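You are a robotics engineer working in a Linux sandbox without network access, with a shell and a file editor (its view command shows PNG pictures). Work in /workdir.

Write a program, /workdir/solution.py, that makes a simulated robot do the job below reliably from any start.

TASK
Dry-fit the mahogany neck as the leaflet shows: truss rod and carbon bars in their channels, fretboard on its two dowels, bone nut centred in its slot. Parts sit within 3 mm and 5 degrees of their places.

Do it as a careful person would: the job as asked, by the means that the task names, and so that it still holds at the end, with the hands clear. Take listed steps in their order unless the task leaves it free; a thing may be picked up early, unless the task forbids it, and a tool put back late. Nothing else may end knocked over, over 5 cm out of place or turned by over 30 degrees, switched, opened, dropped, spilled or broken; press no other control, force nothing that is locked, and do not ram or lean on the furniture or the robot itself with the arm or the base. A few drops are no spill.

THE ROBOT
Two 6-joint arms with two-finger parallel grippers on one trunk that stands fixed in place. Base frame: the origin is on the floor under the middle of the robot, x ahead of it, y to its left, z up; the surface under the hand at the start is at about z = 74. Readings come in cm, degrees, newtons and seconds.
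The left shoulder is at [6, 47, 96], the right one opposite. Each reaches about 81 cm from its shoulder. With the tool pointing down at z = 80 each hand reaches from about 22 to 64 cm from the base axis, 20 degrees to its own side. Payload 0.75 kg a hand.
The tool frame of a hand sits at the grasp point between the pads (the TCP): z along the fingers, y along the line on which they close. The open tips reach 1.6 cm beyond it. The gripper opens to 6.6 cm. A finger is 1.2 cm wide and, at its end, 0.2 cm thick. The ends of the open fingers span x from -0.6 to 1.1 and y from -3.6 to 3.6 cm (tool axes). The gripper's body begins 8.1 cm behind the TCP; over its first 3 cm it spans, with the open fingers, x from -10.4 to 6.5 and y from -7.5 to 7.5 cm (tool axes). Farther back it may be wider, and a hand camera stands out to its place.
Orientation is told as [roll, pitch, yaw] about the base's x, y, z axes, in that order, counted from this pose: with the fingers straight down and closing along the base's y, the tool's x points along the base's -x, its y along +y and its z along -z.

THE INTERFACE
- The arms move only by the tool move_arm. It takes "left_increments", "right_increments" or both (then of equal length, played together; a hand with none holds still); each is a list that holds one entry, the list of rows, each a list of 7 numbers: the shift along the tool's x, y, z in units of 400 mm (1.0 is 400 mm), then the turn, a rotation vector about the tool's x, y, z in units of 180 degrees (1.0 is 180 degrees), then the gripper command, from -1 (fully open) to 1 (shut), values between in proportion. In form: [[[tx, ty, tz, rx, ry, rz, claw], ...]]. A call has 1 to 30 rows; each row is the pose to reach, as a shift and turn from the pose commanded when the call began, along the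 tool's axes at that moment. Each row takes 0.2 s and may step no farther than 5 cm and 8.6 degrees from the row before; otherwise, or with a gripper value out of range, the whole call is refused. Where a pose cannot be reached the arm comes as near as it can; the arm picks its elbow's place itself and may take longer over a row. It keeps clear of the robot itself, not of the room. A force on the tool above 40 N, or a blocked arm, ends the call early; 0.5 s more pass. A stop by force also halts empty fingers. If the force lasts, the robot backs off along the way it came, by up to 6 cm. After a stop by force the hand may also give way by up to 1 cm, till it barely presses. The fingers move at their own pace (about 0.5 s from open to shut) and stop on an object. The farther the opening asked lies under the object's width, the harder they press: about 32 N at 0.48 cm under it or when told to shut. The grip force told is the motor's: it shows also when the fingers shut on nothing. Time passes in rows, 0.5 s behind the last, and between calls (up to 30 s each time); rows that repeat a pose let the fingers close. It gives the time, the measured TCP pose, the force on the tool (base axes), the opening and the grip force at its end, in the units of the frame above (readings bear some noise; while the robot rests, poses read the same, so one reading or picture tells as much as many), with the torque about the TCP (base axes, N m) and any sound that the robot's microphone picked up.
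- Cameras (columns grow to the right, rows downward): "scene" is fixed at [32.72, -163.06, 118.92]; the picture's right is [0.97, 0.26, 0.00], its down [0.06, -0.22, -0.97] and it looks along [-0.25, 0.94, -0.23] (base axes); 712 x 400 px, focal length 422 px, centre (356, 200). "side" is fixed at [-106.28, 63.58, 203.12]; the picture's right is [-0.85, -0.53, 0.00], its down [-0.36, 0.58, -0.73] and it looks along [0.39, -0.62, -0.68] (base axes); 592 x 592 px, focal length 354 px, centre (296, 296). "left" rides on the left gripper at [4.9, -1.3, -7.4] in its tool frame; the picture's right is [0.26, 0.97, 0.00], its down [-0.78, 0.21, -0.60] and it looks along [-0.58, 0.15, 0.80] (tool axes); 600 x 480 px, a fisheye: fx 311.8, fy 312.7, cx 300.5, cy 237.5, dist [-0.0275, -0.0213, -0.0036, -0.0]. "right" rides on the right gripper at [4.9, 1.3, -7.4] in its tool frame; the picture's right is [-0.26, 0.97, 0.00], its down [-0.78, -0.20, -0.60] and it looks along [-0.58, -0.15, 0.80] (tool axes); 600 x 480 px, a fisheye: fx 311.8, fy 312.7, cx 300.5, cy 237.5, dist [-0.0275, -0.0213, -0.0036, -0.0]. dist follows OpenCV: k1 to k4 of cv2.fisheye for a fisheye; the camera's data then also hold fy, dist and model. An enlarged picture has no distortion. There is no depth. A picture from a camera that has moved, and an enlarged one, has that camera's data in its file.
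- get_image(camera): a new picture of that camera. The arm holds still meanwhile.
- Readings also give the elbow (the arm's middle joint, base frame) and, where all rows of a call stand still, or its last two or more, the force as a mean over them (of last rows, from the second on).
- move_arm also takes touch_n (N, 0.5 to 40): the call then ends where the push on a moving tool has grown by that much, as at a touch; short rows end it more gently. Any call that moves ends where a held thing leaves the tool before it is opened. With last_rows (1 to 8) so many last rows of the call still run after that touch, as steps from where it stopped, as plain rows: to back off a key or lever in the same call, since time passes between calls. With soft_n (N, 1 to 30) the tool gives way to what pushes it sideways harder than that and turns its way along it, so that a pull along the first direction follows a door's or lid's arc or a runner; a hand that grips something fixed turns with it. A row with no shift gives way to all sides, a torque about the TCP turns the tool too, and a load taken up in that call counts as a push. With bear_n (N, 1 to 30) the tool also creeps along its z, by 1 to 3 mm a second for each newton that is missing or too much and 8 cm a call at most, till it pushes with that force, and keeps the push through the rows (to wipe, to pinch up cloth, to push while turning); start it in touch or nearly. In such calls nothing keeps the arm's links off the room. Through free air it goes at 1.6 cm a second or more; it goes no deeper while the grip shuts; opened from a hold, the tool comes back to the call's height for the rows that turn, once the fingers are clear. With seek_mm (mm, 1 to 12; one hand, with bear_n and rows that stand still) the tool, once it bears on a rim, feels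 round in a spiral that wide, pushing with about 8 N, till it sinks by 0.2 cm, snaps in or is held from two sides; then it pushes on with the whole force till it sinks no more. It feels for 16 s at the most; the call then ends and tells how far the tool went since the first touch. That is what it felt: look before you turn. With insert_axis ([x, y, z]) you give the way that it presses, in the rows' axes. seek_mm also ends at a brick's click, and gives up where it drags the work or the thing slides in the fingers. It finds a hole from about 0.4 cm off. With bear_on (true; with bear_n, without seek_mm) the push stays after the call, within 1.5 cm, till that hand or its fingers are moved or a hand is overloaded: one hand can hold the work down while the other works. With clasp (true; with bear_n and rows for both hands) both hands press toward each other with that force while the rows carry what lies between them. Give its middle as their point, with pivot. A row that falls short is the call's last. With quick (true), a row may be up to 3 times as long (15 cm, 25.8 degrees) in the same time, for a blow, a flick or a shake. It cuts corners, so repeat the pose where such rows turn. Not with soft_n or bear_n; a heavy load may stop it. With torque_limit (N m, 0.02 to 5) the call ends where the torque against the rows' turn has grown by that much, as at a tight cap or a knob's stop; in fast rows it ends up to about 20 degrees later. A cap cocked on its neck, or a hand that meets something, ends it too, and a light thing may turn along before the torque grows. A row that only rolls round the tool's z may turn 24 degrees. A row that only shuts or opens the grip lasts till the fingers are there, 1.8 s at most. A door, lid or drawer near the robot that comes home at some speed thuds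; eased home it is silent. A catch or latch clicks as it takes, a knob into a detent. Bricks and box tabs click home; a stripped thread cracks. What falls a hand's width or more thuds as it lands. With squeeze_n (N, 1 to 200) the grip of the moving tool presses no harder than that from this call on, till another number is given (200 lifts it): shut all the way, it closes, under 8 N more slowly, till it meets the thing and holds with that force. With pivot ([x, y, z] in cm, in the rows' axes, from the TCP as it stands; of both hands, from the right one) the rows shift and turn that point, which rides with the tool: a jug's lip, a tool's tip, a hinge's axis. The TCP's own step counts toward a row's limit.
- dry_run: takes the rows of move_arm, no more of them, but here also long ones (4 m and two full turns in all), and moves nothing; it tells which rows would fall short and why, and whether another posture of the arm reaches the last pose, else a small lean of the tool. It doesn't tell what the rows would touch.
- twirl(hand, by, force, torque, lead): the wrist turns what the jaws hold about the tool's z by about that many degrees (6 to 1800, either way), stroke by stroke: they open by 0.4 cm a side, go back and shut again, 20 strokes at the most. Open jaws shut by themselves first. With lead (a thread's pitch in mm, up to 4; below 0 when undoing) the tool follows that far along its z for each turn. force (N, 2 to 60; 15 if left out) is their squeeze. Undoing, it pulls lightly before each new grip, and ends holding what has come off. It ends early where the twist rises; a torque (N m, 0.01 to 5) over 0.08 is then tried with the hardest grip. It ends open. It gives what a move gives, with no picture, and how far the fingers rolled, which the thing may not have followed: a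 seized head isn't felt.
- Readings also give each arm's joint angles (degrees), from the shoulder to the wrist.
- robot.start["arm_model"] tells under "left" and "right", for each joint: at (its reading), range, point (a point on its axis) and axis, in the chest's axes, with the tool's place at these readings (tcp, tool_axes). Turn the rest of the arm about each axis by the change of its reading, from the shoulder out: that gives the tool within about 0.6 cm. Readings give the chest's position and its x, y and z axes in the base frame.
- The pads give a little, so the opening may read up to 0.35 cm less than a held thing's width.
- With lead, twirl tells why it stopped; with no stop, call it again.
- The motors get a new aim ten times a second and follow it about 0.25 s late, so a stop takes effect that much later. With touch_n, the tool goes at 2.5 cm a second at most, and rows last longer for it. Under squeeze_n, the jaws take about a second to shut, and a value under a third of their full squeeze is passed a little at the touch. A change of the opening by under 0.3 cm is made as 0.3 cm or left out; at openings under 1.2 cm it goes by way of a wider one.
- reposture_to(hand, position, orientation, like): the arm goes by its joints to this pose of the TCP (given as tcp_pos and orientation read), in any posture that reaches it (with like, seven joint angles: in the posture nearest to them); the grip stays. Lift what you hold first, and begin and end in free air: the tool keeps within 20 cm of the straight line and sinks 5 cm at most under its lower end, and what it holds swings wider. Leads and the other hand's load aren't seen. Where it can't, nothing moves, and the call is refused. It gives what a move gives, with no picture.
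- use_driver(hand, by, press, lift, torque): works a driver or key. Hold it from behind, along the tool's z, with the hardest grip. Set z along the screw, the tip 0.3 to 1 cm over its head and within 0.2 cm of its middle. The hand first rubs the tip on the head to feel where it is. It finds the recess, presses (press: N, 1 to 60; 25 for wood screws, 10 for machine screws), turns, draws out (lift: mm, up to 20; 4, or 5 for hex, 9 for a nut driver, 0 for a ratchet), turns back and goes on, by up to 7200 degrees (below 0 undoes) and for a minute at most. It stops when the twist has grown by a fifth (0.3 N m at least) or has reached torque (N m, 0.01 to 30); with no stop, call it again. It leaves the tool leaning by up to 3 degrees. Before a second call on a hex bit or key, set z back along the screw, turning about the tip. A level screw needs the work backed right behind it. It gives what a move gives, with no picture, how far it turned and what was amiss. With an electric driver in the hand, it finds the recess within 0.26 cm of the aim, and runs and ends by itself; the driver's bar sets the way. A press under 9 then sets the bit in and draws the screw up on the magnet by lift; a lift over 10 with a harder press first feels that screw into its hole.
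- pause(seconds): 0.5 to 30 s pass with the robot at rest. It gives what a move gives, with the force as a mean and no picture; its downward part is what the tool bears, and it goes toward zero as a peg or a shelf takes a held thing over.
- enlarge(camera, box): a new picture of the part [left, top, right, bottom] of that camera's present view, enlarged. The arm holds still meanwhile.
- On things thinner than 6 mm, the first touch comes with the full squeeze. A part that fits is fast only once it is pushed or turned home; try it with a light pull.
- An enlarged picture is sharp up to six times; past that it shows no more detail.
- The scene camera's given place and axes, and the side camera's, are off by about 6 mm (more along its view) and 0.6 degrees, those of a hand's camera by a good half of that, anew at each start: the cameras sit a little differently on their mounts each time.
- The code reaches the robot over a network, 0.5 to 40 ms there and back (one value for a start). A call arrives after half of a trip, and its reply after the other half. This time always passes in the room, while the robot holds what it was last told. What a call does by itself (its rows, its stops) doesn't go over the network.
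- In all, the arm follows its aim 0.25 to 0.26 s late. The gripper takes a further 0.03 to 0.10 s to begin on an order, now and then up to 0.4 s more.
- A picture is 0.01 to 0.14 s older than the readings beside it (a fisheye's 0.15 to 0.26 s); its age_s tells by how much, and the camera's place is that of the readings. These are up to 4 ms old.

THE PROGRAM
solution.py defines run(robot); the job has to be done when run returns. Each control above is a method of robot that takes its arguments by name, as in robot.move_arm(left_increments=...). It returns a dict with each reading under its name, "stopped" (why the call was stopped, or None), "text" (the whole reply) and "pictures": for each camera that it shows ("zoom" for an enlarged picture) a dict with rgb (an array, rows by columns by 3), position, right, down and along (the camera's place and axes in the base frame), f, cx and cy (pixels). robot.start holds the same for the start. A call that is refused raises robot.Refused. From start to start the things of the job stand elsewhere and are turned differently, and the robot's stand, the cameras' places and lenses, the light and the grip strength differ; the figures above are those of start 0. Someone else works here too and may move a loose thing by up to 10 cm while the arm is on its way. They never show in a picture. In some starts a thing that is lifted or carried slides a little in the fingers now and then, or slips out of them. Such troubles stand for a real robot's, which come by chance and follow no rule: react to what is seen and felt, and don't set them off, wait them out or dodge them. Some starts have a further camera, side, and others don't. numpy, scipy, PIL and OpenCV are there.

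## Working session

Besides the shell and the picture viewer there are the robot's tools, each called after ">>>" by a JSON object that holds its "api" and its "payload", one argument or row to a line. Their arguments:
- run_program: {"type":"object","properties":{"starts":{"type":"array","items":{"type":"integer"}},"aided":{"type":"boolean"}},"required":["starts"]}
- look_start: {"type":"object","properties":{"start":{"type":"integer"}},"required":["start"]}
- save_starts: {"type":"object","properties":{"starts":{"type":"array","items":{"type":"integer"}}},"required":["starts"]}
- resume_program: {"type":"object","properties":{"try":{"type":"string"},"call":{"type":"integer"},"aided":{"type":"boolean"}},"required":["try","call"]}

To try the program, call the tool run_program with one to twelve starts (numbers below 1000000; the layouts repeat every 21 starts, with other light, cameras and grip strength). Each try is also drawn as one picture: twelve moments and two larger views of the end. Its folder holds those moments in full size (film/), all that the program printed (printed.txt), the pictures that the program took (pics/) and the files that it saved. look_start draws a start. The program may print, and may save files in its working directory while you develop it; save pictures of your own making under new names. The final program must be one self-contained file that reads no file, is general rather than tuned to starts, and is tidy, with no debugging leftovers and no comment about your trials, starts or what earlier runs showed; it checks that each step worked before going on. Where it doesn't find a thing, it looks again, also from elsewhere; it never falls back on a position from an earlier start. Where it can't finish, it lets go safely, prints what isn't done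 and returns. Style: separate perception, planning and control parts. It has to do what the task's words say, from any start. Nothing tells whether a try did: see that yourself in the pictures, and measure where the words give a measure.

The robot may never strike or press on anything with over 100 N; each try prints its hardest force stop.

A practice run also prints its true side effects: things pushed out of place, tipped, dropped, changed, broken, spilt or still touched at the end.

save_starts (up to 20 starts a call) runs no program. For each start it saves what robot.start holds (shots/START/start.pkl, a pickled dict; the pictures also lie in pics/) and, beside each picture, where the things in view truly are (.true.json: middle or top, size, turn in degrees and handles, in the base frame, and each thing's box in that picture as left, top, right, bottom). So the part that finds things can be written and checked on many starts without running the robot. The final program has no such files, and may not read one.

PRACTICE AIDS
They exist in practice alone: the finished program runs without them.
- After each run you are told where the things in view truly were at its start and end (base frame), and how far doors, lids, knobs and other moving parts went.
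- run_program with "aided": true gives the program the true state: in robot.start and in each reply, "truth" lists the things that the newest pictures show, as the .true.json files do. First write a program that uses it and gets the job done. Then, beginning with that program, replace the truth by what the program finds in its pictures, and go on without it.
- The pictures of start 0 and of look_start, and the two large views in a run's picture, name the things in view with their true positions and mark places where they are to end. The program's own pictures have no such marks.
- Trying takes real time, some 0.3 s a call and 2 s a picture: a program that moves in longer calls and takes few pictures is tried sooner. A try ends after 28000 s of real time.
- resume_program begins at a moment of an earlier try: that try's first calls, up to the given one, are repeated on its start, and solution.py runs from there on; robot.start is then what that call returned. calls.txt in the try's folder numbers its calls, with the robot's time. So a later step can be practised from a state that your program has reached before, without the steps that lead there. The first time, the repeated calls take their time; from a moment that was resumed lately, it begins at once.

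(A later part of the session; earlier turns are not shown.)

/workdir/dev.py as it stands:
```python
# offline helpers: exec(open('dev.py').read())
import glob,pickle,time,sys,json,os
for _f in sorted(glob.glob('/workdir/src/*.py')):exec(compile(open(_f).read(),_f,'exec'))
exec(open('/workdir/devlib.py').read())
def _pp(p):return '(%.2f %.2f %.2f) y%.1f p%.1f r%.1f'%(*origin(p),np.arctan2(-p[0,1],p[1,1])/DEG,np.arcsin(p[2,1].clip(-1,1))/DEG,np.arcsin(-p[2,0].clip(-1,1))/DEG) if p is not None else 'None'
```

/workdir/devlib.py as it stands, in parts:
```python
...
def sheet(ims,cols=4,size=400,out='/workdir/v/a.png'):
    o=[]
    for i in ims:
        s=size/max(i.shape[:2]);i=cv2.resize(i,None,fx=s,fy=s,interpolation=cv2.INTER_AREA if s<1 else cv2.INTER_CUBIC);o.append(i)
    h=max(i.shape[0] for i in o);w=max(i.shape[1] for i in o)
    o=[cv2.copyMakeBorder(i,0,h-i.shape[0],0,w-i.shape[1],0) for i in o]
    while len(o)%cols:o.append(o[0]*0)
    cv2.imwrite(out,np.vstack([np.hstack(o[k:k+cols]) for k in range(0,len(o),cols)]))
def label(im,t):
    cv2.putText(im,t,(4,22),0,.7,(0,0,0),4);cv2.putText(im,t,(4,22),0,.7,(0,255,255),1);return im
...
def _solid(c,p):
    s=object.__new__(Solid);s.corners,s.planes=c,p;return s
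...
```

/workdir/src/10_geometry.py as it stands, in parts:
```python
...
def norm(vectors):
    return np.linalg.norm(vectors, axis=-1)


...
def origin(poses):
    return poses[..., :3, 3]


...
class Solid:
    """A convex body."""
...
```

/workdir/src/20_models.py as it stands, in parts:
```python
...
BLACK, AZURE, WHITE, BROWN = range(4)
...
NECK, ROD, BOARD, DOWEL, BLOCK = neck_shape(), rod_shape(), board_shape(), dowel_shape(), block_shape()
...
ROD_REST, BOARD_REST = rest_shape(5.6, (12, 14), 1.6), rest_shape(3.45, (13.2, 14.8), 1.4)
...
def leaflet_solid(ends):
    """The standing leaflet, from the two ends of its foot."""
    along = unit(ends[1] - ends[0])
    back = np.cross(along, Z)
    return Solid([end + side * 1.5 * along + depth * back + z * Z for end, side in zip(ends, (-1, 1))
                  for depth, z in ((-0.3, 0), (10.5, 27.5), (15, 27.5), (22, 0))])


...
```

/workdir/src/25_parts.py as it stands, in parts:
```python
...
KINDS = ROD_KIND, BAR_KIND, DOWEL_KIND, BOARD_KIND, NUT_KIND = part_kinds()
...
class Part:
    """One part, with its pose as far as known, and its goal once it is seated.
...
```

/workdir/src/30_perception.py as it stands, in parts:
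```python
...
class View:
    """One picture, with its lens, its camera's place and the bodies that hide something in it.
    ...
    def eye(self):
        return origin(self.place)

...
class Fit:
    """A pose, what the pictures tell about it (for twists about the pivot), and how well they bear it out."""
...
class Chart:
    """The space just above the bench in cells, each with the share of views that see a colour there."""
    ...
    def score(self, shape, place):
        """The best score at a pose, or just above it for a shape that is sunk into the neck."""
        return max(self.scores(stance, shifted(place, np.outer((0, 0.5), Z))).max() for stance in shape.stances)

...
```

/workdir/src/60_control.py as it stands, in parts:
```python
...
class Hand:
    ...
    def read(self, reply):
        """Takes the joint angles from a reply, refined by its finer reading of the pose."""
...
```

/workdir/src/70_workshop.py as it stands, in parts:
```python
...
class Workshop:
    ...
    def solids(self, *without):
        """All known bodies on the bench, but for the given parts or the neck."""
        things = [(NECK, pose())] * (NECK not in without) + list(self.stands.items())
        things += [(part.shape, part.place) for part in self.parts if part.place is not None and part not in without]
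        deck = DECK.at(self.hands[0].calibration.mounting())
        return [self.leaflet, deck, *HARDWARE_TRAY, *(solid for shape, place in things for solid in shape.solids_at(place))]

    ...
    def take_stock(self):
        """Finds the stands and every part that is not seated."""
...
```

```bash
cd /workdir; tail -qn1 runs/033_*/out.txt | cut -c1-40 | tr '\n' ' '; grep -c "first" runs/033_*/out.txt | tr '\n' ' '; grep -h Trace runs/033_*/out.txt
```

```text
[ 22 c107 124s] END [ 22 c109 130s] END [ 24 c113 141s] END [ 22 c108 136s] END [ 22 c107 130s] END [ 22 c108 130s] END [ 22 c108 133s] END [ 26 c118 160s] END [ 22 c108 129s] END [ 22 c108 130s] END [ 22 c109 139s] END [ 22 c107 121s] END runs/033_start42/out.txt:4 runs/033_start43/out.txt:4 runs/033_start44/out.txt:5 runs/033_start45/out.txt:4 runs/033_start46/out.txt:4 runs/033_start47/out.txt:4 runs/033_start48/out.txt:4 runs/033_start49/out.txt:6 runs/033_start50/out.txt:4 runs/033_start51/out.txt:4 runs/033_start52/out.txt:4 runs/033_start53/out.txt:4 
```

>>> {"api": "run_program", "payload": {
  "starts": [54,55,56,57,58,59,60,61,62]
}}

```text
start 54: the program ran to its end; ended at 131 s after 110 calls; force stops 0; side effects: none; picture: runs/034_start54/film.png
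truly, at the start (base frame, cm): blue truss rod middle [38.2, -22.5, 75.8], turned -94.0 degrees; carbon bar middle [29.8, -21.9, 75.7], turned -94.0 degrees; carbon bar middle [34.0, -22.2, 75.7], turned -94.0 degrees; dotted fretboard middle [59.3, -24.1, 75.7], turned -93.0 degrees; black dowel middle [38.4, 3.1, 74.9], turned 45.0 degrees; black dowel middle [36.4, -16.9, 74.9], turned -69.0 degrees; bone top nut middle [27.7, -18.9, 74.6], turned -154.0 degrees; dowel block middle [34.5, 9.0, 75.0], turned -90.0 degrees; mahogany neck middle [48.0, -15.4, 76.0], turned -90.0 degrees; rod rest middle [34.0, -22.2, 74.8], turned -94.0 degrees; gold speed knob middle [32.7, -57.3, 76.5], turned 90.0 degrees; gold speed knob middle [38.5, -57.3, 76.5], turned 90.0 degrees; gold speed knob middle [32.7, -62.5, 76.5], turned 90.0 degrees; cream switch tip middle [38.5, -62.5, 77.0], turned 90.0 degrees; gold speed knob middle [32.7, -67.7, 76.5], turned 90.0 degrees; hardware board middle [45.5, -62.5, 75.4], turned -90.0 degrees
truly, at the end (base frame, cm): blue truss rod middle [38.2, -22.5, 75.8], turned -94.0 degrees; carbon bar middle [29.8, -21.9, 75.7], turned -94.0 degrees; carbon bar middle [34.0, -22.2, 75.7], turned -94.0 degrees; dotted fretboard middle [59.3, -24.1, 75.7], turned -93.0 degrees; black dowel middle [38.4, 3.1, 74.9], turned 45.0 degrees; black dowel middle [36.4, -16.9, 74.9], turned -69.0 degrees; bone top nut middle [27.7, -18.9, 74.6], turned -154.0 degrees; dowel block middle [34.5, 9.0, 75.0], turned -90.0 degrees; mahogany neck middle [48.0, -15.4, 76.0], turned -90.0 degrees; gold speed knob middle [32.7, -57.3, 76.5], turned 90.0 degrees; rod rest middle [34.0, -22.2, 74.8], turned -94.0 degrees; brown pickup box lid flap middle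 [44.5, 31.2, 74.1], turned to 0.0 degrees (shut 90.0, open 0.0); fretboard rest middle [59.3, -24.1, 74.7], turned -93.0 degrees; gold speed knob middle [32.7, -62.5, 76.5], turned 90.0 degrees; neck leaflet middle [77.4, -21.2, 87.3], turned -98.0 degrees; gold speed knob middle [32.7, -67.7, 76.5], turned 90.0 degrees
truly, parts that move: brown pickup box right lid wing turns from 90 (shut) to 0 (open) degrees: 0 at the start, 0 to 0 on the way, 0 at the end; brown pickup box right back ear turns from 90 (shut) to 0 (open) degrees: 0 at the start, 0 to 0 on the way, 0 at the end; brown pickup box lid turns from 90 (shut) to 0 (open) degrees: 0 at the start, 0 to 0 on the way, 0 at the end; brown pickup box lid flap turns from 90 (shut) to 0 (open) degrees: 0 at the start, 0 to 0 on the way, 0 at the end; brown pickup box back wall turns from 90 (shut) to 0 (open) degrees: -0 at the start, -0 to -0 on the way, -0 at the end; brown pickup box right side turns from 90 (shut) to 0 (open) degrees: 0 at the start, 0 to 0 on the way, 0 at the end; brown pickup box left lid wing turns from 90 (shut) to 0 (open) degrees: 0 at the start, 0 to 0 on the way, 0 at the end

start 55: the program ran to its end; ended at 116 s after 107 calls; force stops 0; side effects: none; picture: runs/034_start55/film.png
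truly, at the start (base frame, cm): blue truss rod middle [33.5, -13.0, 75.8], turned -90.0 degrees; carbon bar middle [25.1, -13.0, 75.7], turned -90.0 degrees; carbon bar middle [29.3, -13.0, 75.7], turned -90.0 degrees; dotted fretboard middle [54.7, -10.6, 75.7], turned -90.0 degrees; black dowel middle [34.4, 10.6, 74.9], turned -83.0 degrees; black dowel middle [36.1, -6.3, 74.9], turned 132.0 degrees; bone top nut middle [50.1, -4.8, 74.6], turned 116.0 degrees; dowel block middle [29.5, 19.0, 75.0], turned -90.0 degrees; mahogany neck middle [43.0, -5.4, 76.0], turned -90.0 degrees; rod rest middle [29.3, -13.0, 74.8], turned -90.0 degrees; fretboard rest middle [54.7, -10.6, 74.7], turned -90.0 degrees; thumbwheel post middle [39.3, -47.5, 76.5], turned 90.0 degrees; gold speed knob middle [33.5, -47.3, 76.5], turned 90.0 degrees; tailpiece stud middle [44.5, -47.5, 76.3], turned 90.0 degrees; gold speed knob middle [27.7, -47.3, 76.5], turned 90.0 degrees; cream switch tip middle [33.5, -52.5, 77.0], turned 90.0 degrees
truly, at the end (base frame, cm): blue truss rod middle [33.5, -13.0, 75.8], turned -90.0 degrees; carbon bar middle [25.1, -13.0, 75.7], turned -90.0 degrees; carbon bar middle [29.3, -13.0, 75.7], turned -90.0 degrees; dotted fretboard middle [54.7, -10.6, 75.7], turned -90.0 degrees; black dowel middle [34.4, 10.6, 74.9], turned -83.0 degrees; black dowel middle [36.1, -6.3, 74.9], turned 132.0 degrees; bone top nut middle [50.1, -4.8, 74.6], turned 116.0 degrees; mahogany neck middle [43.0, -5.4, 76.0], turned -90.0 degrees; gold speed knob middle [27.7, -47.3, 76.5], turned 90.0 degrees; dowel block middle [29.5, 19.0, 75.0], turned -90.0 degrees; gold speed knob middle [33.5, -47.3, 76.5], turned 90.0 degrees; fretboard rest middle [54.7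, -10.6, 74.7], turned -90.0 degrees; gold speed knob middle [27.7, -52.5, 76.5], turned 90.0 degrees; cream switch tip middle [33.5, -52.5, 77.0], turned 90.0 degrees; thumbwheel post middle [39.3, -47.5, 76.5], turned 90.0 degrees; neck leaflet middle [71.8, -1.3, 87.3], turned -85.0 degrees
truly, parts that move: brown pickup box right lid wing turns from 90 (shut) to 0 (open) degrees: 0 at the start, 0 to 0 on the way, 0 at the end; brown pickup box lid flap turns from 90 (shut) to 0 (open) degrees: 0 at the start, 0 to 0 on the way, 0 at the end; brown pickup box lid turns from 90 (shut) to 0 (open) degrees: 0 at the start, 0 to 0 on the way, 0 at the end; brown pickup box right back ear turns from 90 (shut) to 0 (open) degrees: 0 at the start, 0 to 0 on the way, 0 at the end; brown pickup box back wall turns from 90 (shut) to 0 (open) degrees: -0 at the start, -0 to -0 on the way, -0 at the end

start 56: the program ran to its end; ended at 125 s after 108 calls; force stops 0; side effects: none; picture: runs/034_start56/film.png
truly, at the start (base frame, cm): blue truss rod middle [36.1, -23.2, 75.8], turned -89.0 degrees; carbon bar middle [27.7, -23.3, 75.7], turned -89.0 degrees; carbon bar middle [31.9, -23.2, 75.7], turned -89.0 degrees; dotted fretboard middle [61.4, -25.8, 75.7], turned -82.0 degrees; black dowel middle [29.2, 2.5, 74.9], turned -136.0 degrees; bone top nut middle [26.6, -13.0, 75.5], turned 79.0 degrees; gold speed knob middle [38.5, -57.3, 76.5], turned 90.0 degrees; gold speed knob middle [32.7, -57.3, 76.5], turned 90.0 degrees; thumbwheel post middle [44.3, -57.5, 76.5], turned 90.0 degrees; dowel block middle [34.5, 9.0, 75.0], turned -90.0 degrees; cream switch tip middle [38.5, -62.5, 77.0], turned 90.0 degrees; rod rest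 middle [31.9, -23.2, 74.8], turned -89.0 degrees; gold speed knob middle [32.7, -62.5, 76.5], turned 90.0 degrees; thumbwheel post middle [44.3, -62.5, 76.5], turned 90.0 degrees; hardware board middle [45.5, -62.5, 75.4], turned -90.0 degrees; knurled switch nut middle [38.5, -67.7, 76.7], turned 90.0 degrees
truly, at the end (base frame, cm): blue truss rod middle [36.1, -23.2, 75.8], turned -89.0 degrees; carbon bar middle [27.7, -23.3, 75.7], turned -89.0 degrees; carbon bar middle [31.9, -23.2, 75.7], turned -89.0 degrees; dotted fretboard middle [61.4, -25.8, 75.7], turned -82.0 degrees; black dowel middle [34.7, 17.2, 74.9], turned 126.0 degrees; black dowel middle [29.2, 2.5, 74.9], turned -136.0 degrees; bone top nut middle [26.6, -13.0, 75.5], turned 79.0 degrees; dowel block middle [34.5, 9.0, 75.0], turned -90.0 degrees; mahogany neck middle [48.0, -15.4, 76.0], turned -90.0 degrees; gold speed knob middle [32.7, -57.3, 76.5], turned 90.0 degrees; rod rest middle [31.9, -23.2, 74.8], turned -89.0 degrees; gold speed knob middle [38.5, -57.3, 76.5], turned 90.0 degrees; gold speed knob middle [32.7, -62.5, 76.5], turned 90.0 degrees; cream switch tip middle [38.5, -62.5, 77.0], turned 90.0 degrees; thumbwheel post middle [44.3, -57.5, 76.5], turned 90.0 degrees; gold speed knob middle [32.7, -67.7, 76.5], turned 90.0 degrees
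truly, parts that move: brown pickup box right lid wing turns from 90 (shut) to 0 (open) degrees: 0 at the start, 0 to 0 on the way, 0 at the end; brown pickup box right back ear turns from 90 (shut) to 0 (open) degrees: 0 at the start, 0 to 0 on the way, 0 at the end; brown pickup box lid turns from 90 (shut) to 0 (open) degrees: 0 at the start, 0 to 0 on the way, 0 at the end; brown pickup box lid flap turns from 90 (shut) to 0 (open) degrees: 0 at the start, 0 to 0 on the way, 0 at the end; brown pickup box back wall turns from 90 (shut) to 0 (open) degrees: -0 at the start, -0 to -0 on the way, -0 at the end; brown pickup box right side turns from 90 (shut) to 0 (open) degrees: 0 at the start, 0 to 0 on the way, 0 at the end; brown pickup box left lid wing turns from 90 (shut) to 0 (open) degrees: 0 at the start, 0 to 0 on the way, 0 at the end

start 57: the program ran to its end; ended at 122 s after 108 calls; force stops 0; side effects: none; picture: runs/034_start57/film.png
truly, at the start (base frame, cm): blue truss rod middle [43.0, -26.5, 75.8], turned -89.0 degrees; carbon bar middle [34.6, -26.6, 75.7], turned -89.0 degrees; carbon bar middle [38.8, -26.5, 75.7], turned -89.0 degrees; dotted fretboard middle [66.4, -31.8, 75.7], turned -83.0 degrees; black dowel middle [44.0, 10.1, 74.9], turned -106.0 degrees; black dowel middle [30.4, -4.0, 74.9], turned 123.0 degrees; bone top nut middle [36.1, -23.5, 74.6], turned -63.0 degrees; dowel block middle [39.5, 4.0, 75.0], turned -90.0 degrees; rod rest middle [38.8, -26.5, 74.8], turned -89.0 degrees; mahogany neck middle [53.0, -20.4, 76.0], turned -90.0 degrees; brown pickup box lid flap middle [49.5, 26.2, 74.1], turned to 0.0 degrees (shut 90.0, open 0.0); gold speed knob middle [37.7, -62.3, 76.5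], turned 90.0 degrees; gold speed knob middle [43.5, -62.3, 76.5], turned 90.0 degrees; fretboard rest middle [66.4, -31.8, 74.7], turned -83.0 degrees; thumbwheel post middle [49.3, -62.5, 76.5], turned 90.0 degrees; tailpiece stud middle [54.5, -62.5, 76.3], turned 90.0 degrees
truly, at the end (base frame, cm): blue truss rod middle [43.0, -26.5, 75.8], turned -89.0 degrees; carbon bar middle [34.6, -26.6, 75.7], turned -89.0 degrees; carbon bar middle [38.8, -26.5, 75.7], turned -89.0 degrees; dotted fretboard middle [66.4, -31.8, 75.7], turned -83.0 degrees; black dowel middle [44.0, 10.1, 74.9], turned -106.0 degrees; black dowel middle [30.4, -4.0, 74.9], turned 123.0 degrees; bone top nut middle [36.1, -23.5, 74.6], turned -63.0 degrees; dowel block middle [39.5, 4.0, 75.0], turned -90.0 degrees; mahogany neck middle [53.0, -20.4, 76.0], turned -90.0 degrees; brown pickup box lid flap middle [49.5, 26.2, 74.1], turned to 0.0 degrees (shut 90.0, open 0.0); rod rest middle [38.8, -26.5, 74.8], turned -89.0 degrees; gold speed knob middle [37.7, -62.3, 76.5], turned 90.0 degrees; gold speed knob middle [43.5, -62.3, 76.5], turned 90.0 degrees; fretboard rest middle [66.4, -31.8, 74.7], turned -83.0 degrees; gold speed knob middle [37.7, -67.5, 76.5], turned 90.0 degrees; brown pickup box lid middle [49.5, 36.0, 74.1], turned to 0.0 degrees (shut 90.0, open 0.0)
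truly, parts that move: brown pickup box lid flap turns from 90 (shut) to 0 (open) degrees: 0 at the start, 0 to 0 on the way, 0 at the end; brown pickup box right back ear turns from 90 (shut) to 0 (open) degrees: 0 at the start, 0 to 0 on the way, 0 at the end; brown pickup box right lid wing turns from 90 (shut) to 0 (open) degrees: 0 at the start, 0 to 0 on the way, 0 at the end; brown pickup box right side turns from 90 (shut) to 0 (open) degrees: 0 at the start, 0 to 0 on the way, 0 at the end; brown pickup box lid turns from 90 (shut) to 0 (open) degrees: 0 at the start, 0 to 0 on the way, 0 at the end; brown pickup box back wall turns from 90 (shut) to 0 (open) degrees: -0 at the start, -0 to -0 on the way, -0 at the end; brown pickup box left lid wing turns from 90 (shut) to 0 (open) degrees: 0 at the start, 0 to 0 on the way, 0 at the end; brown pickup box left back ear turns from 90 (shut) to 0 (open) degrees: 0 at the start, 0 to 0 on the way, 0 at the end

start 58: the program ran to its end; ended at 124 s after 108 calls; force stops 0; side effects: none; picture: runs/034_start58/film.png
truly, at the start (base frame, cm): blue truss rod middle [47.8, -32.7, 75.8], turned -90.0 degrees; carbon bar middle [39.4, -32.8, 75.7], turned -90.0 degrees; carbon bar middle [43.6, -32.7, 75.7], turned -90.0 degrees; dotted fretboard middle [68.1, -19.3, 75.7], turned -89.0 degrees; black dowel middle [35.7, -1.9, 74.9], turned 45.0 degrees; black dowel middle [35.9, 1.2, 74.9], turned -71.0 degrees; bone top nut middle [49.9, 3.9, 74.6], turned 99.0 degrees; rod rest middle [43.6, -32.7, 74.8], turned -90.0 degrees; dowel block middle [44.5, 4.0, 75.0], turned -90.0 degrees; mahogany neck middle [58.0, -20.4, 76.0], turned -90.0 degrees; gold speed knob middle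 [42.7, -62.3, 76.5], turned 90.0 degrees; gold speed knob middle [48.5, -62.3, 76.5], turned 90.0 degrees; gold speed knob middle [42.7, -67.5, 76.5], turned 90.0 degrees; cream switch tip middle [48.5, -67.5, 77.0], turned 90.0 degrees; fretboard rest middle [68.1, -19.3, 74.7], turned -89.0 degrees; thumbwheel post middle [54.3, -67.5, 76.5], turned 90.0 degrees
truly, at the end (base frame, cm): blue truss rod middle [47.8, -32.7, 75.8], turned -90.0 degrees; carbon bar middle [39.4, -32.8, 75.7], turned -90.0 degrees; carbon bar middle [43.6, -32.7, 75.7], turned -90.0 degrees; dotted fretboard middle [68.1, -19.3, 75.7], turned -89.0 degrees; black dowel middle [35.7, -1.9, 74.9], turned 45.0 degrees; black dowel middle [35.9, 1.2, 74.9], turned -71.0 degrees; bone top nut middle [49.9, 3.9, 74.6], turned 99.0 degrees; dowel block middle [44.5, 4.0, 75.0], turned -90.0 degrees; mahogany neck middle [58.0, -20.4, 76.0], turned -90.0 degrees; fretboard rest middle [68.1, -19.3, 74.7], turned -89.0 degrees; brown pickup box lid flap middle [54.5, 26.2, 74.1], turned to 0.0 degrees (shut 90.0, open 0.0); rod rest middle [43.6, -32.7, 74.8], turned -90.0 degrees; gold speed knob middle [42.7, -62.3, 76.5], turned 90.0 degrees; neck leaflet middle [88.2, -18.8, 87.3], turned -100.0 degrees; brown pickup box lid middle [54.5, 36.0, 74.1], turned to 0.0 degrees (shut 90.0, open 0.0); brown pickup box left lid wing middle [65.7, 35.7, 74.1], turned to 0.0 degrees (shut 90.0, open 0.0)
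truly, parts that move: brown pickup box right back ear turns from 90 (shut) to 0 (open) degrees: 0 at the start, 0 to 0 on the way, 0 at the end; brown pickup box right lid wing turns from 90 (shut) to 0 (open) degrees: 0 at the start, 0 to 0 on the way, 0 at the end; brown pickup box right side turns from 90 (shut) to 0 (open) degrees: 0 at the start, 0 to 0 on the way, 0 at the end; brown pickup box lid turns from 90 (shut) to 0 (open) degrees: 0 at the start, 0 to 0 on the way, 0 at the end; brown pickup box back wall turns from 90 (shut) to 0 (open) degrees: -0 at the start, -0 to -0 on the way, -0 at the end; brown pickup box lid flap turns from 90 (shut) to 0 (open) degrees: 0 at the start, 0 to 0 on the way, 0 at the end; brown pickup box left lid wing turns from 90 (shut) to 0 (open) degrees: 0 at the start, 0 to 0 on the way, 0 at the end; brown pickup box left back ear turns from 90 (shut) to 0 (open) degrees: 0 at the start, 0 to 0 on the way, 0 at the end

start 59: the program ran to its end; ended at 122 s after 107 calls; force stops 0; side effects: none; picture: runs/034_start59/film.png
truly, at the start (base frame, cm): blue truss rod middle [47.9, -23.6, 75.8], turned -92.0 degrees; carbon bar middle [39.5, -23.3, 75.7], turned -92.0 degrees; carbon bar middle [43.7, -23.5, 75.7], turned -92.0 degrees; dotted fretboard middle [68.7, -18.7, 75.7], turned -87.0 degrees; black dowel middle [51.0, -8.7, 74.9], turned 125.0 degrees; black dowel middle [48.8, 19.0, 74.9], turned 64.0 degrees; bone top nut middle [38.1, -0.6, 74.6], turned -157.0 degrees; dowel block middle [44.5, 9.0, 75.0], turned -90.0 degrees; rod rest middle [43.7, -23.5, 74.8], turned -92.0 degrees; mahogany neck middle [58.0, -15.4, 76.0], turned -90.0 degrees; gold speed knob middle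 [42.7, -57.3, 76.5], turned 90.0 degrees; gold speed knob middle [48.5, -57.3, 76.5], turned 90.0 degrees; brown pickup box lid flap middle [54.5, 31.2, 74.1], turned to 0.0 degrees (shut 90.0, open 0.0); fretboard rest middle [68.7, -18.7, 74.7], turned -87.0 degrees; gold speed knob middle [42.7, -62.5, 76.5], turned 90.0 degrees
truly, at the end (base frame, cm): blue truss rod middle [47.9, -23.6, 75.8], turned -92.0 degrees; carbon bar middle [39.5, -23.3, 75.7], turned -92.0 degrees; carbon bar middle [43.7, -23.5, 75.7], turned -92.0 degrees; dotted fretboard middle [68.7, -18.7, 75.7], turned -87.0 degrees; black dowel middle [51.0, -8.7, 74.9], turned 125.0 degrees; black dowel middle [48.8, 19.0, 74.9], turned 64.0 degrees; bone top nut middle [38.1, -0.6, 74.6], turned -157.0 degrees; dowel block middle [44.5, 9.0, 75.0], turned -90.0 degrees; mahogany neck middle [58.0, -15.4, 76.0], turned -90.0 degrees; brown pickup box lid flap middle [54.5, 31.2, 74.1], turned to 0.0 degrees (shut 90.0, open 0.0); fretboard rest middle [68.7, -18.7, 74.7], turned -87.0 degrees; rod rest middle [43.7, -23.5, 74.8], turned -92.0 degrees; gold speed knob middle [42.7, -57.3, 76.5], turned 90.0 degrees; neck leaflet middle [86.5, -14.1, 87.3], turned -84.0 degrees; gold speed knob middle [42.7, -62.5, 76.5], turned 90.0 degrees; gold speed knob middle [48.5, -57.3, 76.5], turned 90.0 degrees
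truly, parts that move: brown pickup box lid flap turns from 90 (shut) to 0 (open) degrees: 0 at the start, 0 to 0 on the way, 0 at the end; brown pickup box right lid wing turns from 90 (shut) to 0 (open) degrees: 0 at the start, 0 to 0 on the way, 0 at the end; brown pickup box right back ear turns from 90 (shut) to 0 (open) degrees: 0 at the start, 0 to 0 on the way, 0 at the end; brown pickup box right side turns from 90 (shut) to 0 (open) degrees: 0 at the start, 0 to 0 on the way, 0 at the end; brown pickup box lid turns from 90 (shut) to 0 (open) degrees: 0 at the start, 0 to 0 on the way, 0 at the end; brown pickup box back wall turns from 90 (shut) to 0 (open) degrees: -0 at the start, -0 to -0 on the way, -0 at the end; brown pickup box left lid wing turns from 90 (shut) to 0 (open) degrees: 0 at the start, 0 to 0 on the way, 0 at the end

start 60: the program ran to its end; ended at 119 s after 108 calls; force stops 0; side effects: none; picture: runs/034_start60/film.png
truly, at the start (base frame, cm): blue truss rod middle [43.9, -20.2, 75.8], turned -87.0 degrees; carbon bar middle [35.5, -20.7, 75.7], turned -87.0 degrees; carbon bar middle [39.7, -20.5, 75.7], turned -87.0 degrees; dotted fretboard middle [63.8, -28.8, 75.7], turned -90.0 degrees; black dowel middle [45.4, 11.9, 74.9], turned 150.0 degrees; black dowel middle [30.0, 7.8, 74.9], turned 160.0 degrees; bone top nut middle [60.7, -12.9, 75.5], turned 82.0 degrees; dowel block middle [39.5, 9.0, 75.0], turned -90.0 degrees; rod rest middle [39.7, -20.5, 74.8], turned -87.0 degrees; mahogany neck middle [53.0, -15.4, 76.0], turned -90.0 degrees; brown pickup box lid flap middle [49.5, 31.2, 74.1], turned to 0.0 degrees (shut 90.0, open 0.0); fretboard rest middle [63.8, -28.8, 74.7],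 turned -90.0 degrees; gold speed knob middle [37.7, -57.3, 76.5], turned 90.0 degrees; brown pickup box right lid wing middle [38.2, 40.7, 74.1], turned to 0.0 degrees (shut 90.0, open 0.0); gold speed knob middle [43.5, -57.3, 76.5], turned 90.0 degrees
truly, at the end (base frame, cm): blue truss rod middle [43.9, -20.2, 75.8], turned -87.0 degrees; carbon bar middle [35.5, -20.7, 75.7], turned -87.0 degrees; carbon bar middle [39.7, -20.5, 75.7], turned -87.0 degrees; dotted fretboard middle [63.8, -28.8, 75.7], turned -90.0 degrees; black dowel middle [30.0, 7.8, 74.9], turned 160.0 degrees; bone top nut middle [60.7, -12.9, 75.5], turned 82.0 degrees; dowel block middle [39.5, 9.0, 75.0], turned -90.0 degrees; mahogany neck middle [53.0, -15.4, 76.0], turned -90.0 degrees; neck leaflet middle [85.0, -6.7, 87.3], turned -97.0 degrees; rod rest middle [39.7, -20.5, 74.8], turned -87.0 degrees; brown pickup box lid flap middle [49.5, 31.2, 74.1], turned to 0.0 degrees (shut 90.0, open 0.0); gold speed knob middle [43.5, -57.3, 76.5], turned 90.0 degrees; fretboard rest middle [63.8, -28.8, 74.7], turned -90.0 degrees; thumbwheel post middle [49.3, -57.5, 76.5], turned 90.0 degrees; thumbwheel post middle [49.3, -62.5, 76.5], turned 90.0 degrees; tailpiece stud middle [54.5, -57.5, 76.3], turned 90.0 degrees
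truly, parts that move: brown pickup box lid flap turns from 90 (shut) to 0 (open) degrees: 0 at the start, 0 to 0 on the way, 0 at the end; brown pickup box right lid wing turns from 90 (shut) to 0 (open) degrees: 0 at the start, 0 to 0 on the way, 0 at the end; brown pickup box right back ear turns from 90 (shut) to 0 (open) degrees: 0 at the start, 0 to 0 on the way, 0 at the end; brown pickup box lid turns from 90 (shut) to 0 (open) degrees: 0 at the start, 0 to 0 on the way, 0 at the end; brown pickup box right side turns from 90 (shut) to 0 (open) degrees: 0 at the start, 0 to 0 on the way, 0 at the end; brown pickup box back wall turns from 90 (shut) to 0 (open) degrees: -0 at the start, -0 to -0 on the way, -0 at the end; brown pickup box left lid wing turns from 90 (shut) to 0 (open) degrees: 0 at the start, 0 to 0 on the way, 0 at the end; brown pickup box left back ear turns from 90 (shut) to 0 (open) degrees: 0 at the start, 0 to 0 on the way, 0 at the end

start 61: the program ran to its end; ended at 121 s after 107 calls; force stops 0; side effects: none; picture: runs/034_start61/film.png
truly, at the start (base frame, cm): blue truss rod middle [43.8, -25.7, 75.8], turned -85.0 degrees; carbon bar middle [35.4, -26.4, 75.7], turned -85.0 degrees; carbon bar middle [39.6, -26.1, 75.7], turned -85.0 degrees; dotted fretboard middle [64.9, -17.2, 75.7], turned -94.0 degrees; black dowel middle [45.1, -15.4, 74.9], turned -140.0 degrees; black dowel middle [31.0, -9.4, 74.9], turned 7.0 degrees; bone top nut middle [35.2, 8.5, 74.6], turned 16.0 degrees; dowel block middle [41.9, 8.5, 75.0], turned -104.0 degrees; mahogany neck middle [53.0, -10.4, 76.0], turned -90.0 degrees; rod rest middle [39.6, -26.1, 74.8], turned -85.0 degrees; gold speed knob middle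 [37.7, -52.3, 76.5], turned 90.0 degrees; brown pickup box lid flap middle [49.5, 36.2, 74.1], turned to 0.0 degrees (shut 90.0, open 0.0); fretboard rest middle [64.9, -17.2, 74.7], turned -94.0 degrees; gold speed knob middle [43.5, -52.3, 76.5], turned 90.0 degrees; gold speed knob middle [37.7, -57.5, 76.5], turned 90.0 degrees
truly, at the end (base frame, cm): blue truss rod middle [43.8, -25.7, 75.8], turned -85.0 degrees; carbon bar middle [35.4, -26.4, 75.7], turned -85.0 degrees; carbon bar middle [39.6, -26.1, 75.7], turned -85.0 degrees; dotted fretboard middle [64.9, -17.2, 75.7], turned -94.0 degrees; black dowel middle [45.1, -15.4, 74.9], turned -140.0 degrees; black dowel middle [31.0, -9.4, 74.9], turned 7.0 degrees; bone top nut middle [35.2, 8.5, 74.6], turned 16.0 degrees; dowel block middle [41.9, 8.5, 75.0], turned -104.0 degrees; mahogany neck middle [53.0, -10.4, 76.0], turned -90.0 degrees; fretboard rest middle [64.9, -17.2, 74.7], turned -94.0 degrees; gold speed knob middle [37.7, -52.3, 76.5], turned 90.0 degrees; gold speed knob middle [37.7, -57.5, 76.5], turned 90.0 degrees; gold speed knob middle [43.5, -52.3, 76.5], turned 90.0 degrees; rod rest middle [39.6, -26.1, 74.8], turned -85.0 degrees; neck leaflet middle [86.0, -3.5, 87.3], turned -88.0 degrees; gold speed knob middle [37.7, -62.7, 76.5], turned 90.0 degrees
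truly, parts that move: brown pickup box lid flap turns from 90 (shut) to 0 (open) degrees: 0 at the start, 0 to 0 on the way, 0 at the end; brown pickup box right lid wing turns from 90 (shut) to 0 (open) degrees: 0 at the start, 0 to 0 on the way, 0 at the end; brown pickup box right back ear turns from 90 (shut) to 0 (open) degrees: 0 at the start, 0 to 0 on the way, 0 at the end; brown pickup box lid turns from 90 (shut) to 0 (open) degrees: 0 at the start, 0 to 0 on the way, 0 at the end; brown pickup box back wall turns from 90 (shut) to 0 (open) degrees: -0 at the start, -0 to -0 on the way, -0 at the end; brown pickup box right side turns from 90 (shut) to 0 (open) degrees: 0 at the start, 0 to 0 on the way, 0 at the end; brown pickup box left lid wing turns from 90 (shut) to 0 (open) degrees: 0 at the start, 0 to 0 on the way, 0 at the end

start 62: the program ran to its end; ended at 113 s after 107 calls; force stops 0; side effects: none; picture: runs/034_start62/film.png
truly, at the start (base frame, cm): blue truss rod middle [39.7, -25.9, 75.8], turned -90.0 degrees; carbon bar middle [31.3, -25.8, 75.7], turned -90.0 degrees; carbon bar middle [35.5, -25.9, 75.7], turned -90.0 degrees; dotted fretboard middle [61.9, -23.3, 75.7], turned -90.0 degrees; black dowel middle [40.5, 10.7, 74.9], turned -55.0 degrees; black dowel middle [26.2, 5.9, 74.9], turned -141.0 degrees; bone top nut middle [34.9, 13.9, 74.6], turned 170.0 degrees; dowel block middle [34.5, 4.0, 75.0], turned -90.0 degrees; rod rest middle [35.5, -25.9, 74.8], turned -90.0 degrees; mahogany neck middle [48.0, -20.4, 76.0], turned -90.0 degrees; brown pickup box lid flap middle [44.5, 26.2, 74.1], turned to 0.0 degrees (shut 90.0, open 0.0); fretboard rest middle [61.9, -23.3, 74.7],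 turned -90.0 degrees; brown pickup box right lid wing middle [33.3, 35.7, 74.1], turned to 0.0 degrees (shut 90.0, open 0.0)
truly, at the end (base frame, cm): blue truss rod middle [39.7, -25.9, 75.8], turned -90.0 degrees; carbon bar middle [31.3, -25.8, 75.7], turned -90.0 degrees; carbon bar middle [35.5, -25.9, 75.7], turned -90.0 degrees; dotted fretboard middle [61.9, -23.3, 75.7], turned -90.0 degrees; black dowel middle [40.5, 10.7, 74.9], turned -55.0 degrees; black dowel middle [26.2, 5.9, 74.9], turned -141.0 degrees; bone top nut middle [34.9, 13.9, 74.6], turned 170.0 degrees; dowel block middle [34.5, 4.0, 75.0], turned -90.0 degrees; mahogany neck middle [48.0, -20.4, 76.0], turned -90.0 degrees; brown pickup box lid flap middle [44.5, 26.2, 74.1], turned to 0.0 degrees (shut 90.0, open 0.0); rod rest middle [35.5, -25.9, 74.8], turned -90.0 degrees; fretboard rest middle [61.9, -23.3, 74.7], turned -90.0 degrees; gold speed knob middle [32.7, -62.3, 76.5], turned 90.0 degrees; gold speed knob middle [38.5, -62.3, 76.5], turned 90.0 degrees; neck leaflet middle [81.5, -11.2, 87.3], turned -88.0 degrees; gold speed knob middle [32.7, -67.5, 76.5], turned 90.0 degrees
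truly, parts that move: brown pickup box lid flap turns from 90 (shut) to 0 (open) degrees: 0 at the start, 0 to 0 on the way, 0 at the end; brown pickup box right lid wing turns from 90 (shut) to 0 (open) degrees: 0 at the start, 0 to 0 on the way, 0 at the end; brown pickup box right back ear turns from 90 (shut) to 0 (open) degrees: 0 at the start, 0 to 0 on the way, 0 at the end; brown pickup box right side turns from 90 (shut) to 0 (open) degrees: 0 at the start, 0 to 0 on the way, 0 at the end; brown pickup box lid turns from 90 (shut) to 0 (open) degrees: 0 at the start, 0 to 0 on the way, 0 at the end; brown pickup box back wall turns from 90 (shut) to 0 (open) degrees: -0 at the start, -0 to -0 on the way, -0 at the end; brown pickup box left lid wing turns from 90 (shut) to 0 (open) degrees: 0 at the start, 0 to 0 on the way, 0 at the end
```

```bash
cd /workdir
cat > det.py <<'EOF'
# offline detection test: python3 det.py START.. [v]
exec(open('/workdir/dev.py').read())
cv2.setNumThreads(1)
LAYS=json.load(open('/workdir/exp/layouts.json'))
def load_surv(st,n=1,run='*'):
    S=pickle.load(open(sorted(glob.glob(f'/workdir/runs/{run}_start{st}/dbg/survey{n}.pkl'))[-1],'rb'));V=[]
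    for e in S['views']:
        v=View(e['picture']);vars(v).update(e);v.fingers=[Solid(c) for c in e['fingers']];v.screens=[_solid(*s) for s in e['screens']];V.append(v)
    return S,V
class _C:
    def __init__(s,m):s.m=m
    def mounting(s):return s.m
class _H:pass
def shop(st,n=1,run='*',verbose=False):
    S,V=load_surv(st,n,run);W=object.__new__(Fitter);W.hands=[]
    for m in S['mounting']:h=_H();h.calibration=_C(m);W.hands.append(h)
    W.parts=[Part(k) for k in KINDS for _ in k.goals];W.leaflet=leaflet_solid(np.array([(15,-35,0),(15,35,0)]));W.stands={};W.surveys=1
    for p,(a,b) in zip(W.parts,S['parts']):p.place,p.goal=a,b
    W.survey=lambda:V;W.insp=[];L=LAYS[str(st%21)]
    def miss(kind,place):return min(norm(origin(np.array(t))-origin(place)) for t in L[kind.name])
    def inspect(kind,place):
        ok=miss(kind,place)<.8;W.insp.append(kind.name[0]+'+-'[not ok]);return Fit(place,np.eye(6),float(ok),100,float(ok),10)
    W.inspect=inspect;W.miss=miss
    def note(kind,*a):
        if verbose and kind=='candidate':print('  cand',a[0].name,'%.2f q%.2f/%d'%(a[1],a[2].quality,a[2].count),_pp(a[2].place),'miss %.2f'%miss(a[0],a[2].place))
    W.note=note
    return W,V,L
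if __name__=='__main__' and sys.argv[0].endswith('det.py'):
    for st in map(int,filter(str.isdigit,sys.argv[1:])):
        t=time.time();W,V,L=shop(st,verbose='v' in sys.argv);W.take_stock()
        print(st,'L%d'%(st%21),' '.join(p.kind.name[:3]+(' NONE' if p.place is None else ' %.1f'%W.miss(p.kind,p.place)) for p in W.parts),'|',' '.join(n[0]+n[-2]+(' %.1f'%norm(origin(W.stands[s])-origin(np.array(L[n]))) if s in W.stands else ' NONE') for s,n in((BLOCK,'block'),(ROD_REST,'rod rest'),(BOARD_REST,'board rest'))),''.join(W.insp),'%.0fs'%(time.time()-t),flush=True)
EOF
export OPENBLAS_NUM_THREADS=1; (python3 det.py $(seq 42 52) > /tmp/d1.txt 2>&1 &) ; python3 det.py $(seq 53 62) > /tmp/d2.txt 2>&1; sleep 20; cat /tmp/d1.txt /tmp/d2.txt
```

```text
42 L0 tru 0.1 car 0.1 car 0.0 dow 0.1 dow 0.1 fre 0.1 nut 0.5 | bc 0.1 rs 0.1 bs 0.0 n+d+d+ 38s
43 L1 tru 0.1 car 0.1 car 0.1 dow 0.2 dow NONE fre 0.1 nut 0.0 | bc 0.1 rs 0.2 bs 0.0 n+d+d- 37s
44 L2 tru 0.1 car 0.1 car 0.1 dow NONE dow NONE fre 0.1 nut 0.6 | bc 0.1 rs 0.6 bs 0.1 n+d-d-d-d- 36s
45 L3 tru 0.1 car 0.0 car 0.1 dow 0.1 dow 0.1 fre 0.1 nut 0.3 | bc 0.1 rs 0.2 bs 0.1 n+d+d+ 35s
46 L4 tru 0.1 car 0.3 car 0.1 dow 0.1 dow 0.2 fre 0.1 nut 0.1 | bc 0.1 rs 0.1 bs 0.1 n+d+d+ 36s
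47 L5 tru 0.0 car 0.0 car 0.1 dow 0.1 dow 0.1 fre 0.1 nut 0.1 | bc 0.1 rs 0.8 bs 0.0 n+d+d+ 37s
48 L6 tru 0.1 car 0.0 car 0.1 dow 0.1 dow 0.1 fre 0.1 nut 0.1 | bc 0.1 rs 0.1 bs 0.1 n+d+d+ 34s
49 L7 tru 0.1 car 0.1 car 0.0 dow 0.1 dow 0.1 fre 0.1 nut 0.3 | bc 0.1 rs 0.1 bs 0.0 n+d+d+ 34s
50 L8 tru 0.0 car 0.1 car 0.1 dow 0.0 dow 0.1 fre 0.1 nut 0.8 | bc 0.1 rs 0.2 bs 0.1 n+d+d+ 35s
51 L9 tru 0.1 car 0.7 car 0.7 dow 0.2 dow 0.2 fre 0.0 nut 0.7 | bc 0.1 rs 0.1 bs 0.0 n+d+d+ 33s
53 L11 tru 0.1 car 0.1 car 0.0 dow 0.1 dow 0.1 fre 0.1 nut 0.2 | bc 0.1 rs 0.1 bs 0.1 n+d+d+ 38s
54 L12 tru 0.1 car 0.1 car 0.1 dow 0.1 dow 0.1 fre 0.1 nut 0.3 | bc 0.1 rs 0.2 bs 0.1 n+d+d+ 39s
55 L13 tru 0.1 car 0.0 car 0.0 dow 0.1 dow 0.1 fre 0.1 nut 0.0 | bc 0.1 rs 0.0 bs 0.0 n+d+d+ 37s
56 L14 tru 0.1 car 0.1 car 0.1 dow 0.1 dow 0.1 fre 0.1 nut 0.1 | bc 0.1 rs 0.1 bs 0.1 n+d+d+ 35s
57 L15 tru 0.1 car 0.1 car 0.0 dow 0.1 dow 0.1 fre 0.1 nut NONE | bc 0.1 rs 0.2 bs 0.1 n-n-d+d+ 37s
58 L16 tru 0.1 car 0.1 car 0.1 dow 0.1 dow 0.1 fre 0.1 nut 0.3 | bc 0.1 rs 0.6 bs 0.1 n+d+d+ 38s
59 L17 tru 0.1 car 0.1 car 0.1 dow 0.1 dow NONE fre 0.1 nut 0.3 | bc 0.1 rs 0.9 bs 0.1 n+d-d+d-d-d- 35s
60 L18 tru 0.1 car 0.1 car 0.1 dow 0.1 dow NONE fre 0.1 nut 0.1 | bc 0.1 rs 0.2 bs 0.1 n+d+d- 36s
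61 L19 tru 0.1 car 0.0 car 0.1 dow 0.2 dow 0.1 fre 0.1 nut 0.1 | bc 0.1 rs 0.5 bs 0.0 n+d+d+ 36s
62 L20 tru 0.1 car 0.1 car 0.1 dow 0.1 dow 0.1 fre 0.1 nut 0.2 | bc 0.1 rs 1.2 bs 0.1 n+d+d+ 30s
```

```bash
cd /workdir; cat /tmp/d1.txt | tail -2; export OPENBLAS_NUM_THREADS=1; cat > /tmp/a.py <<'EOF'
import sys;sys.argv=['x'];exec(open('/workdir/det.py').read())
ims=[]
for st,name,idx in((43,'dowel',None),(44,'dowel',None),(59,'dowel',None),(60,'dowel',None),(57,'nut',None)):
    W,V,L=shop(st)
    for v in V:v.screens=NECK.solids[:3]
    ch=Chart(V);k=[k for k in KINDS if k.name==name][0]
    print(st,[(origin(np.array(p)).round(1).tolist(),round(float(ch.score(k.shape,np.array(p))),2)) for p in L[name]])
    s=ch.shares.max(axis=0);im=np.stack([s[...,AZURE]+s[...,WHITE],s[...,WHITE]+.4*s[...,BROWN],s[...,BLACK]],-1)
    im=cv2.resize((im.clip(0,1)*255).astype(np.uint8),None,fx=2,fy=2,interpolation=cv2.INTER_NEAREST)
    for p in L[name]:
        c=(origin(np.array(p))[:2]-ch.LOW[:2])/.1;cv2.circle(im,(int(c[1]),int(c[0])),16,(255,255,0))
    ims.append(label(im,str(st)))
sheet(ims,2,780)
EOF
python3 /tmp/a.py
```

```text
51 L9 tru 0.1 car 0.7 car 0.7 dow 0.2 dow 0.2 fre 0.0 nut 0.7 | bc 0.1 rs 0.1 bs 0.0 n+d+d+ 33s
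52 L10 tru 0.1 car 0.1 car 0.1 dow 0.1 dow 0.1 fre 0.1 nut 0.2 | bc 0.1 rs 0.2 bs 0.0 n+d+d+ 32s
43 [([-21.7, 22.3, 0.9], 0.5), ([-23.2, 1.2, 0.9], 0.26)]
44 [([-8.2, 26.4, 0.9], 0.28), ([-12.1, 21.4, 0.9], 0.29)]
59 [([-9.2, 34.4, 0.9], 0.29), ([-9.0, 14.0, 0.9], 0.0)]
60 [([-7.6, 27.3, 0.9], 0.55), ([-23.0, 23.2, 0.9], 0.46)]
57 [([-16.9, -3.1, 0.6], 0.85)]
```

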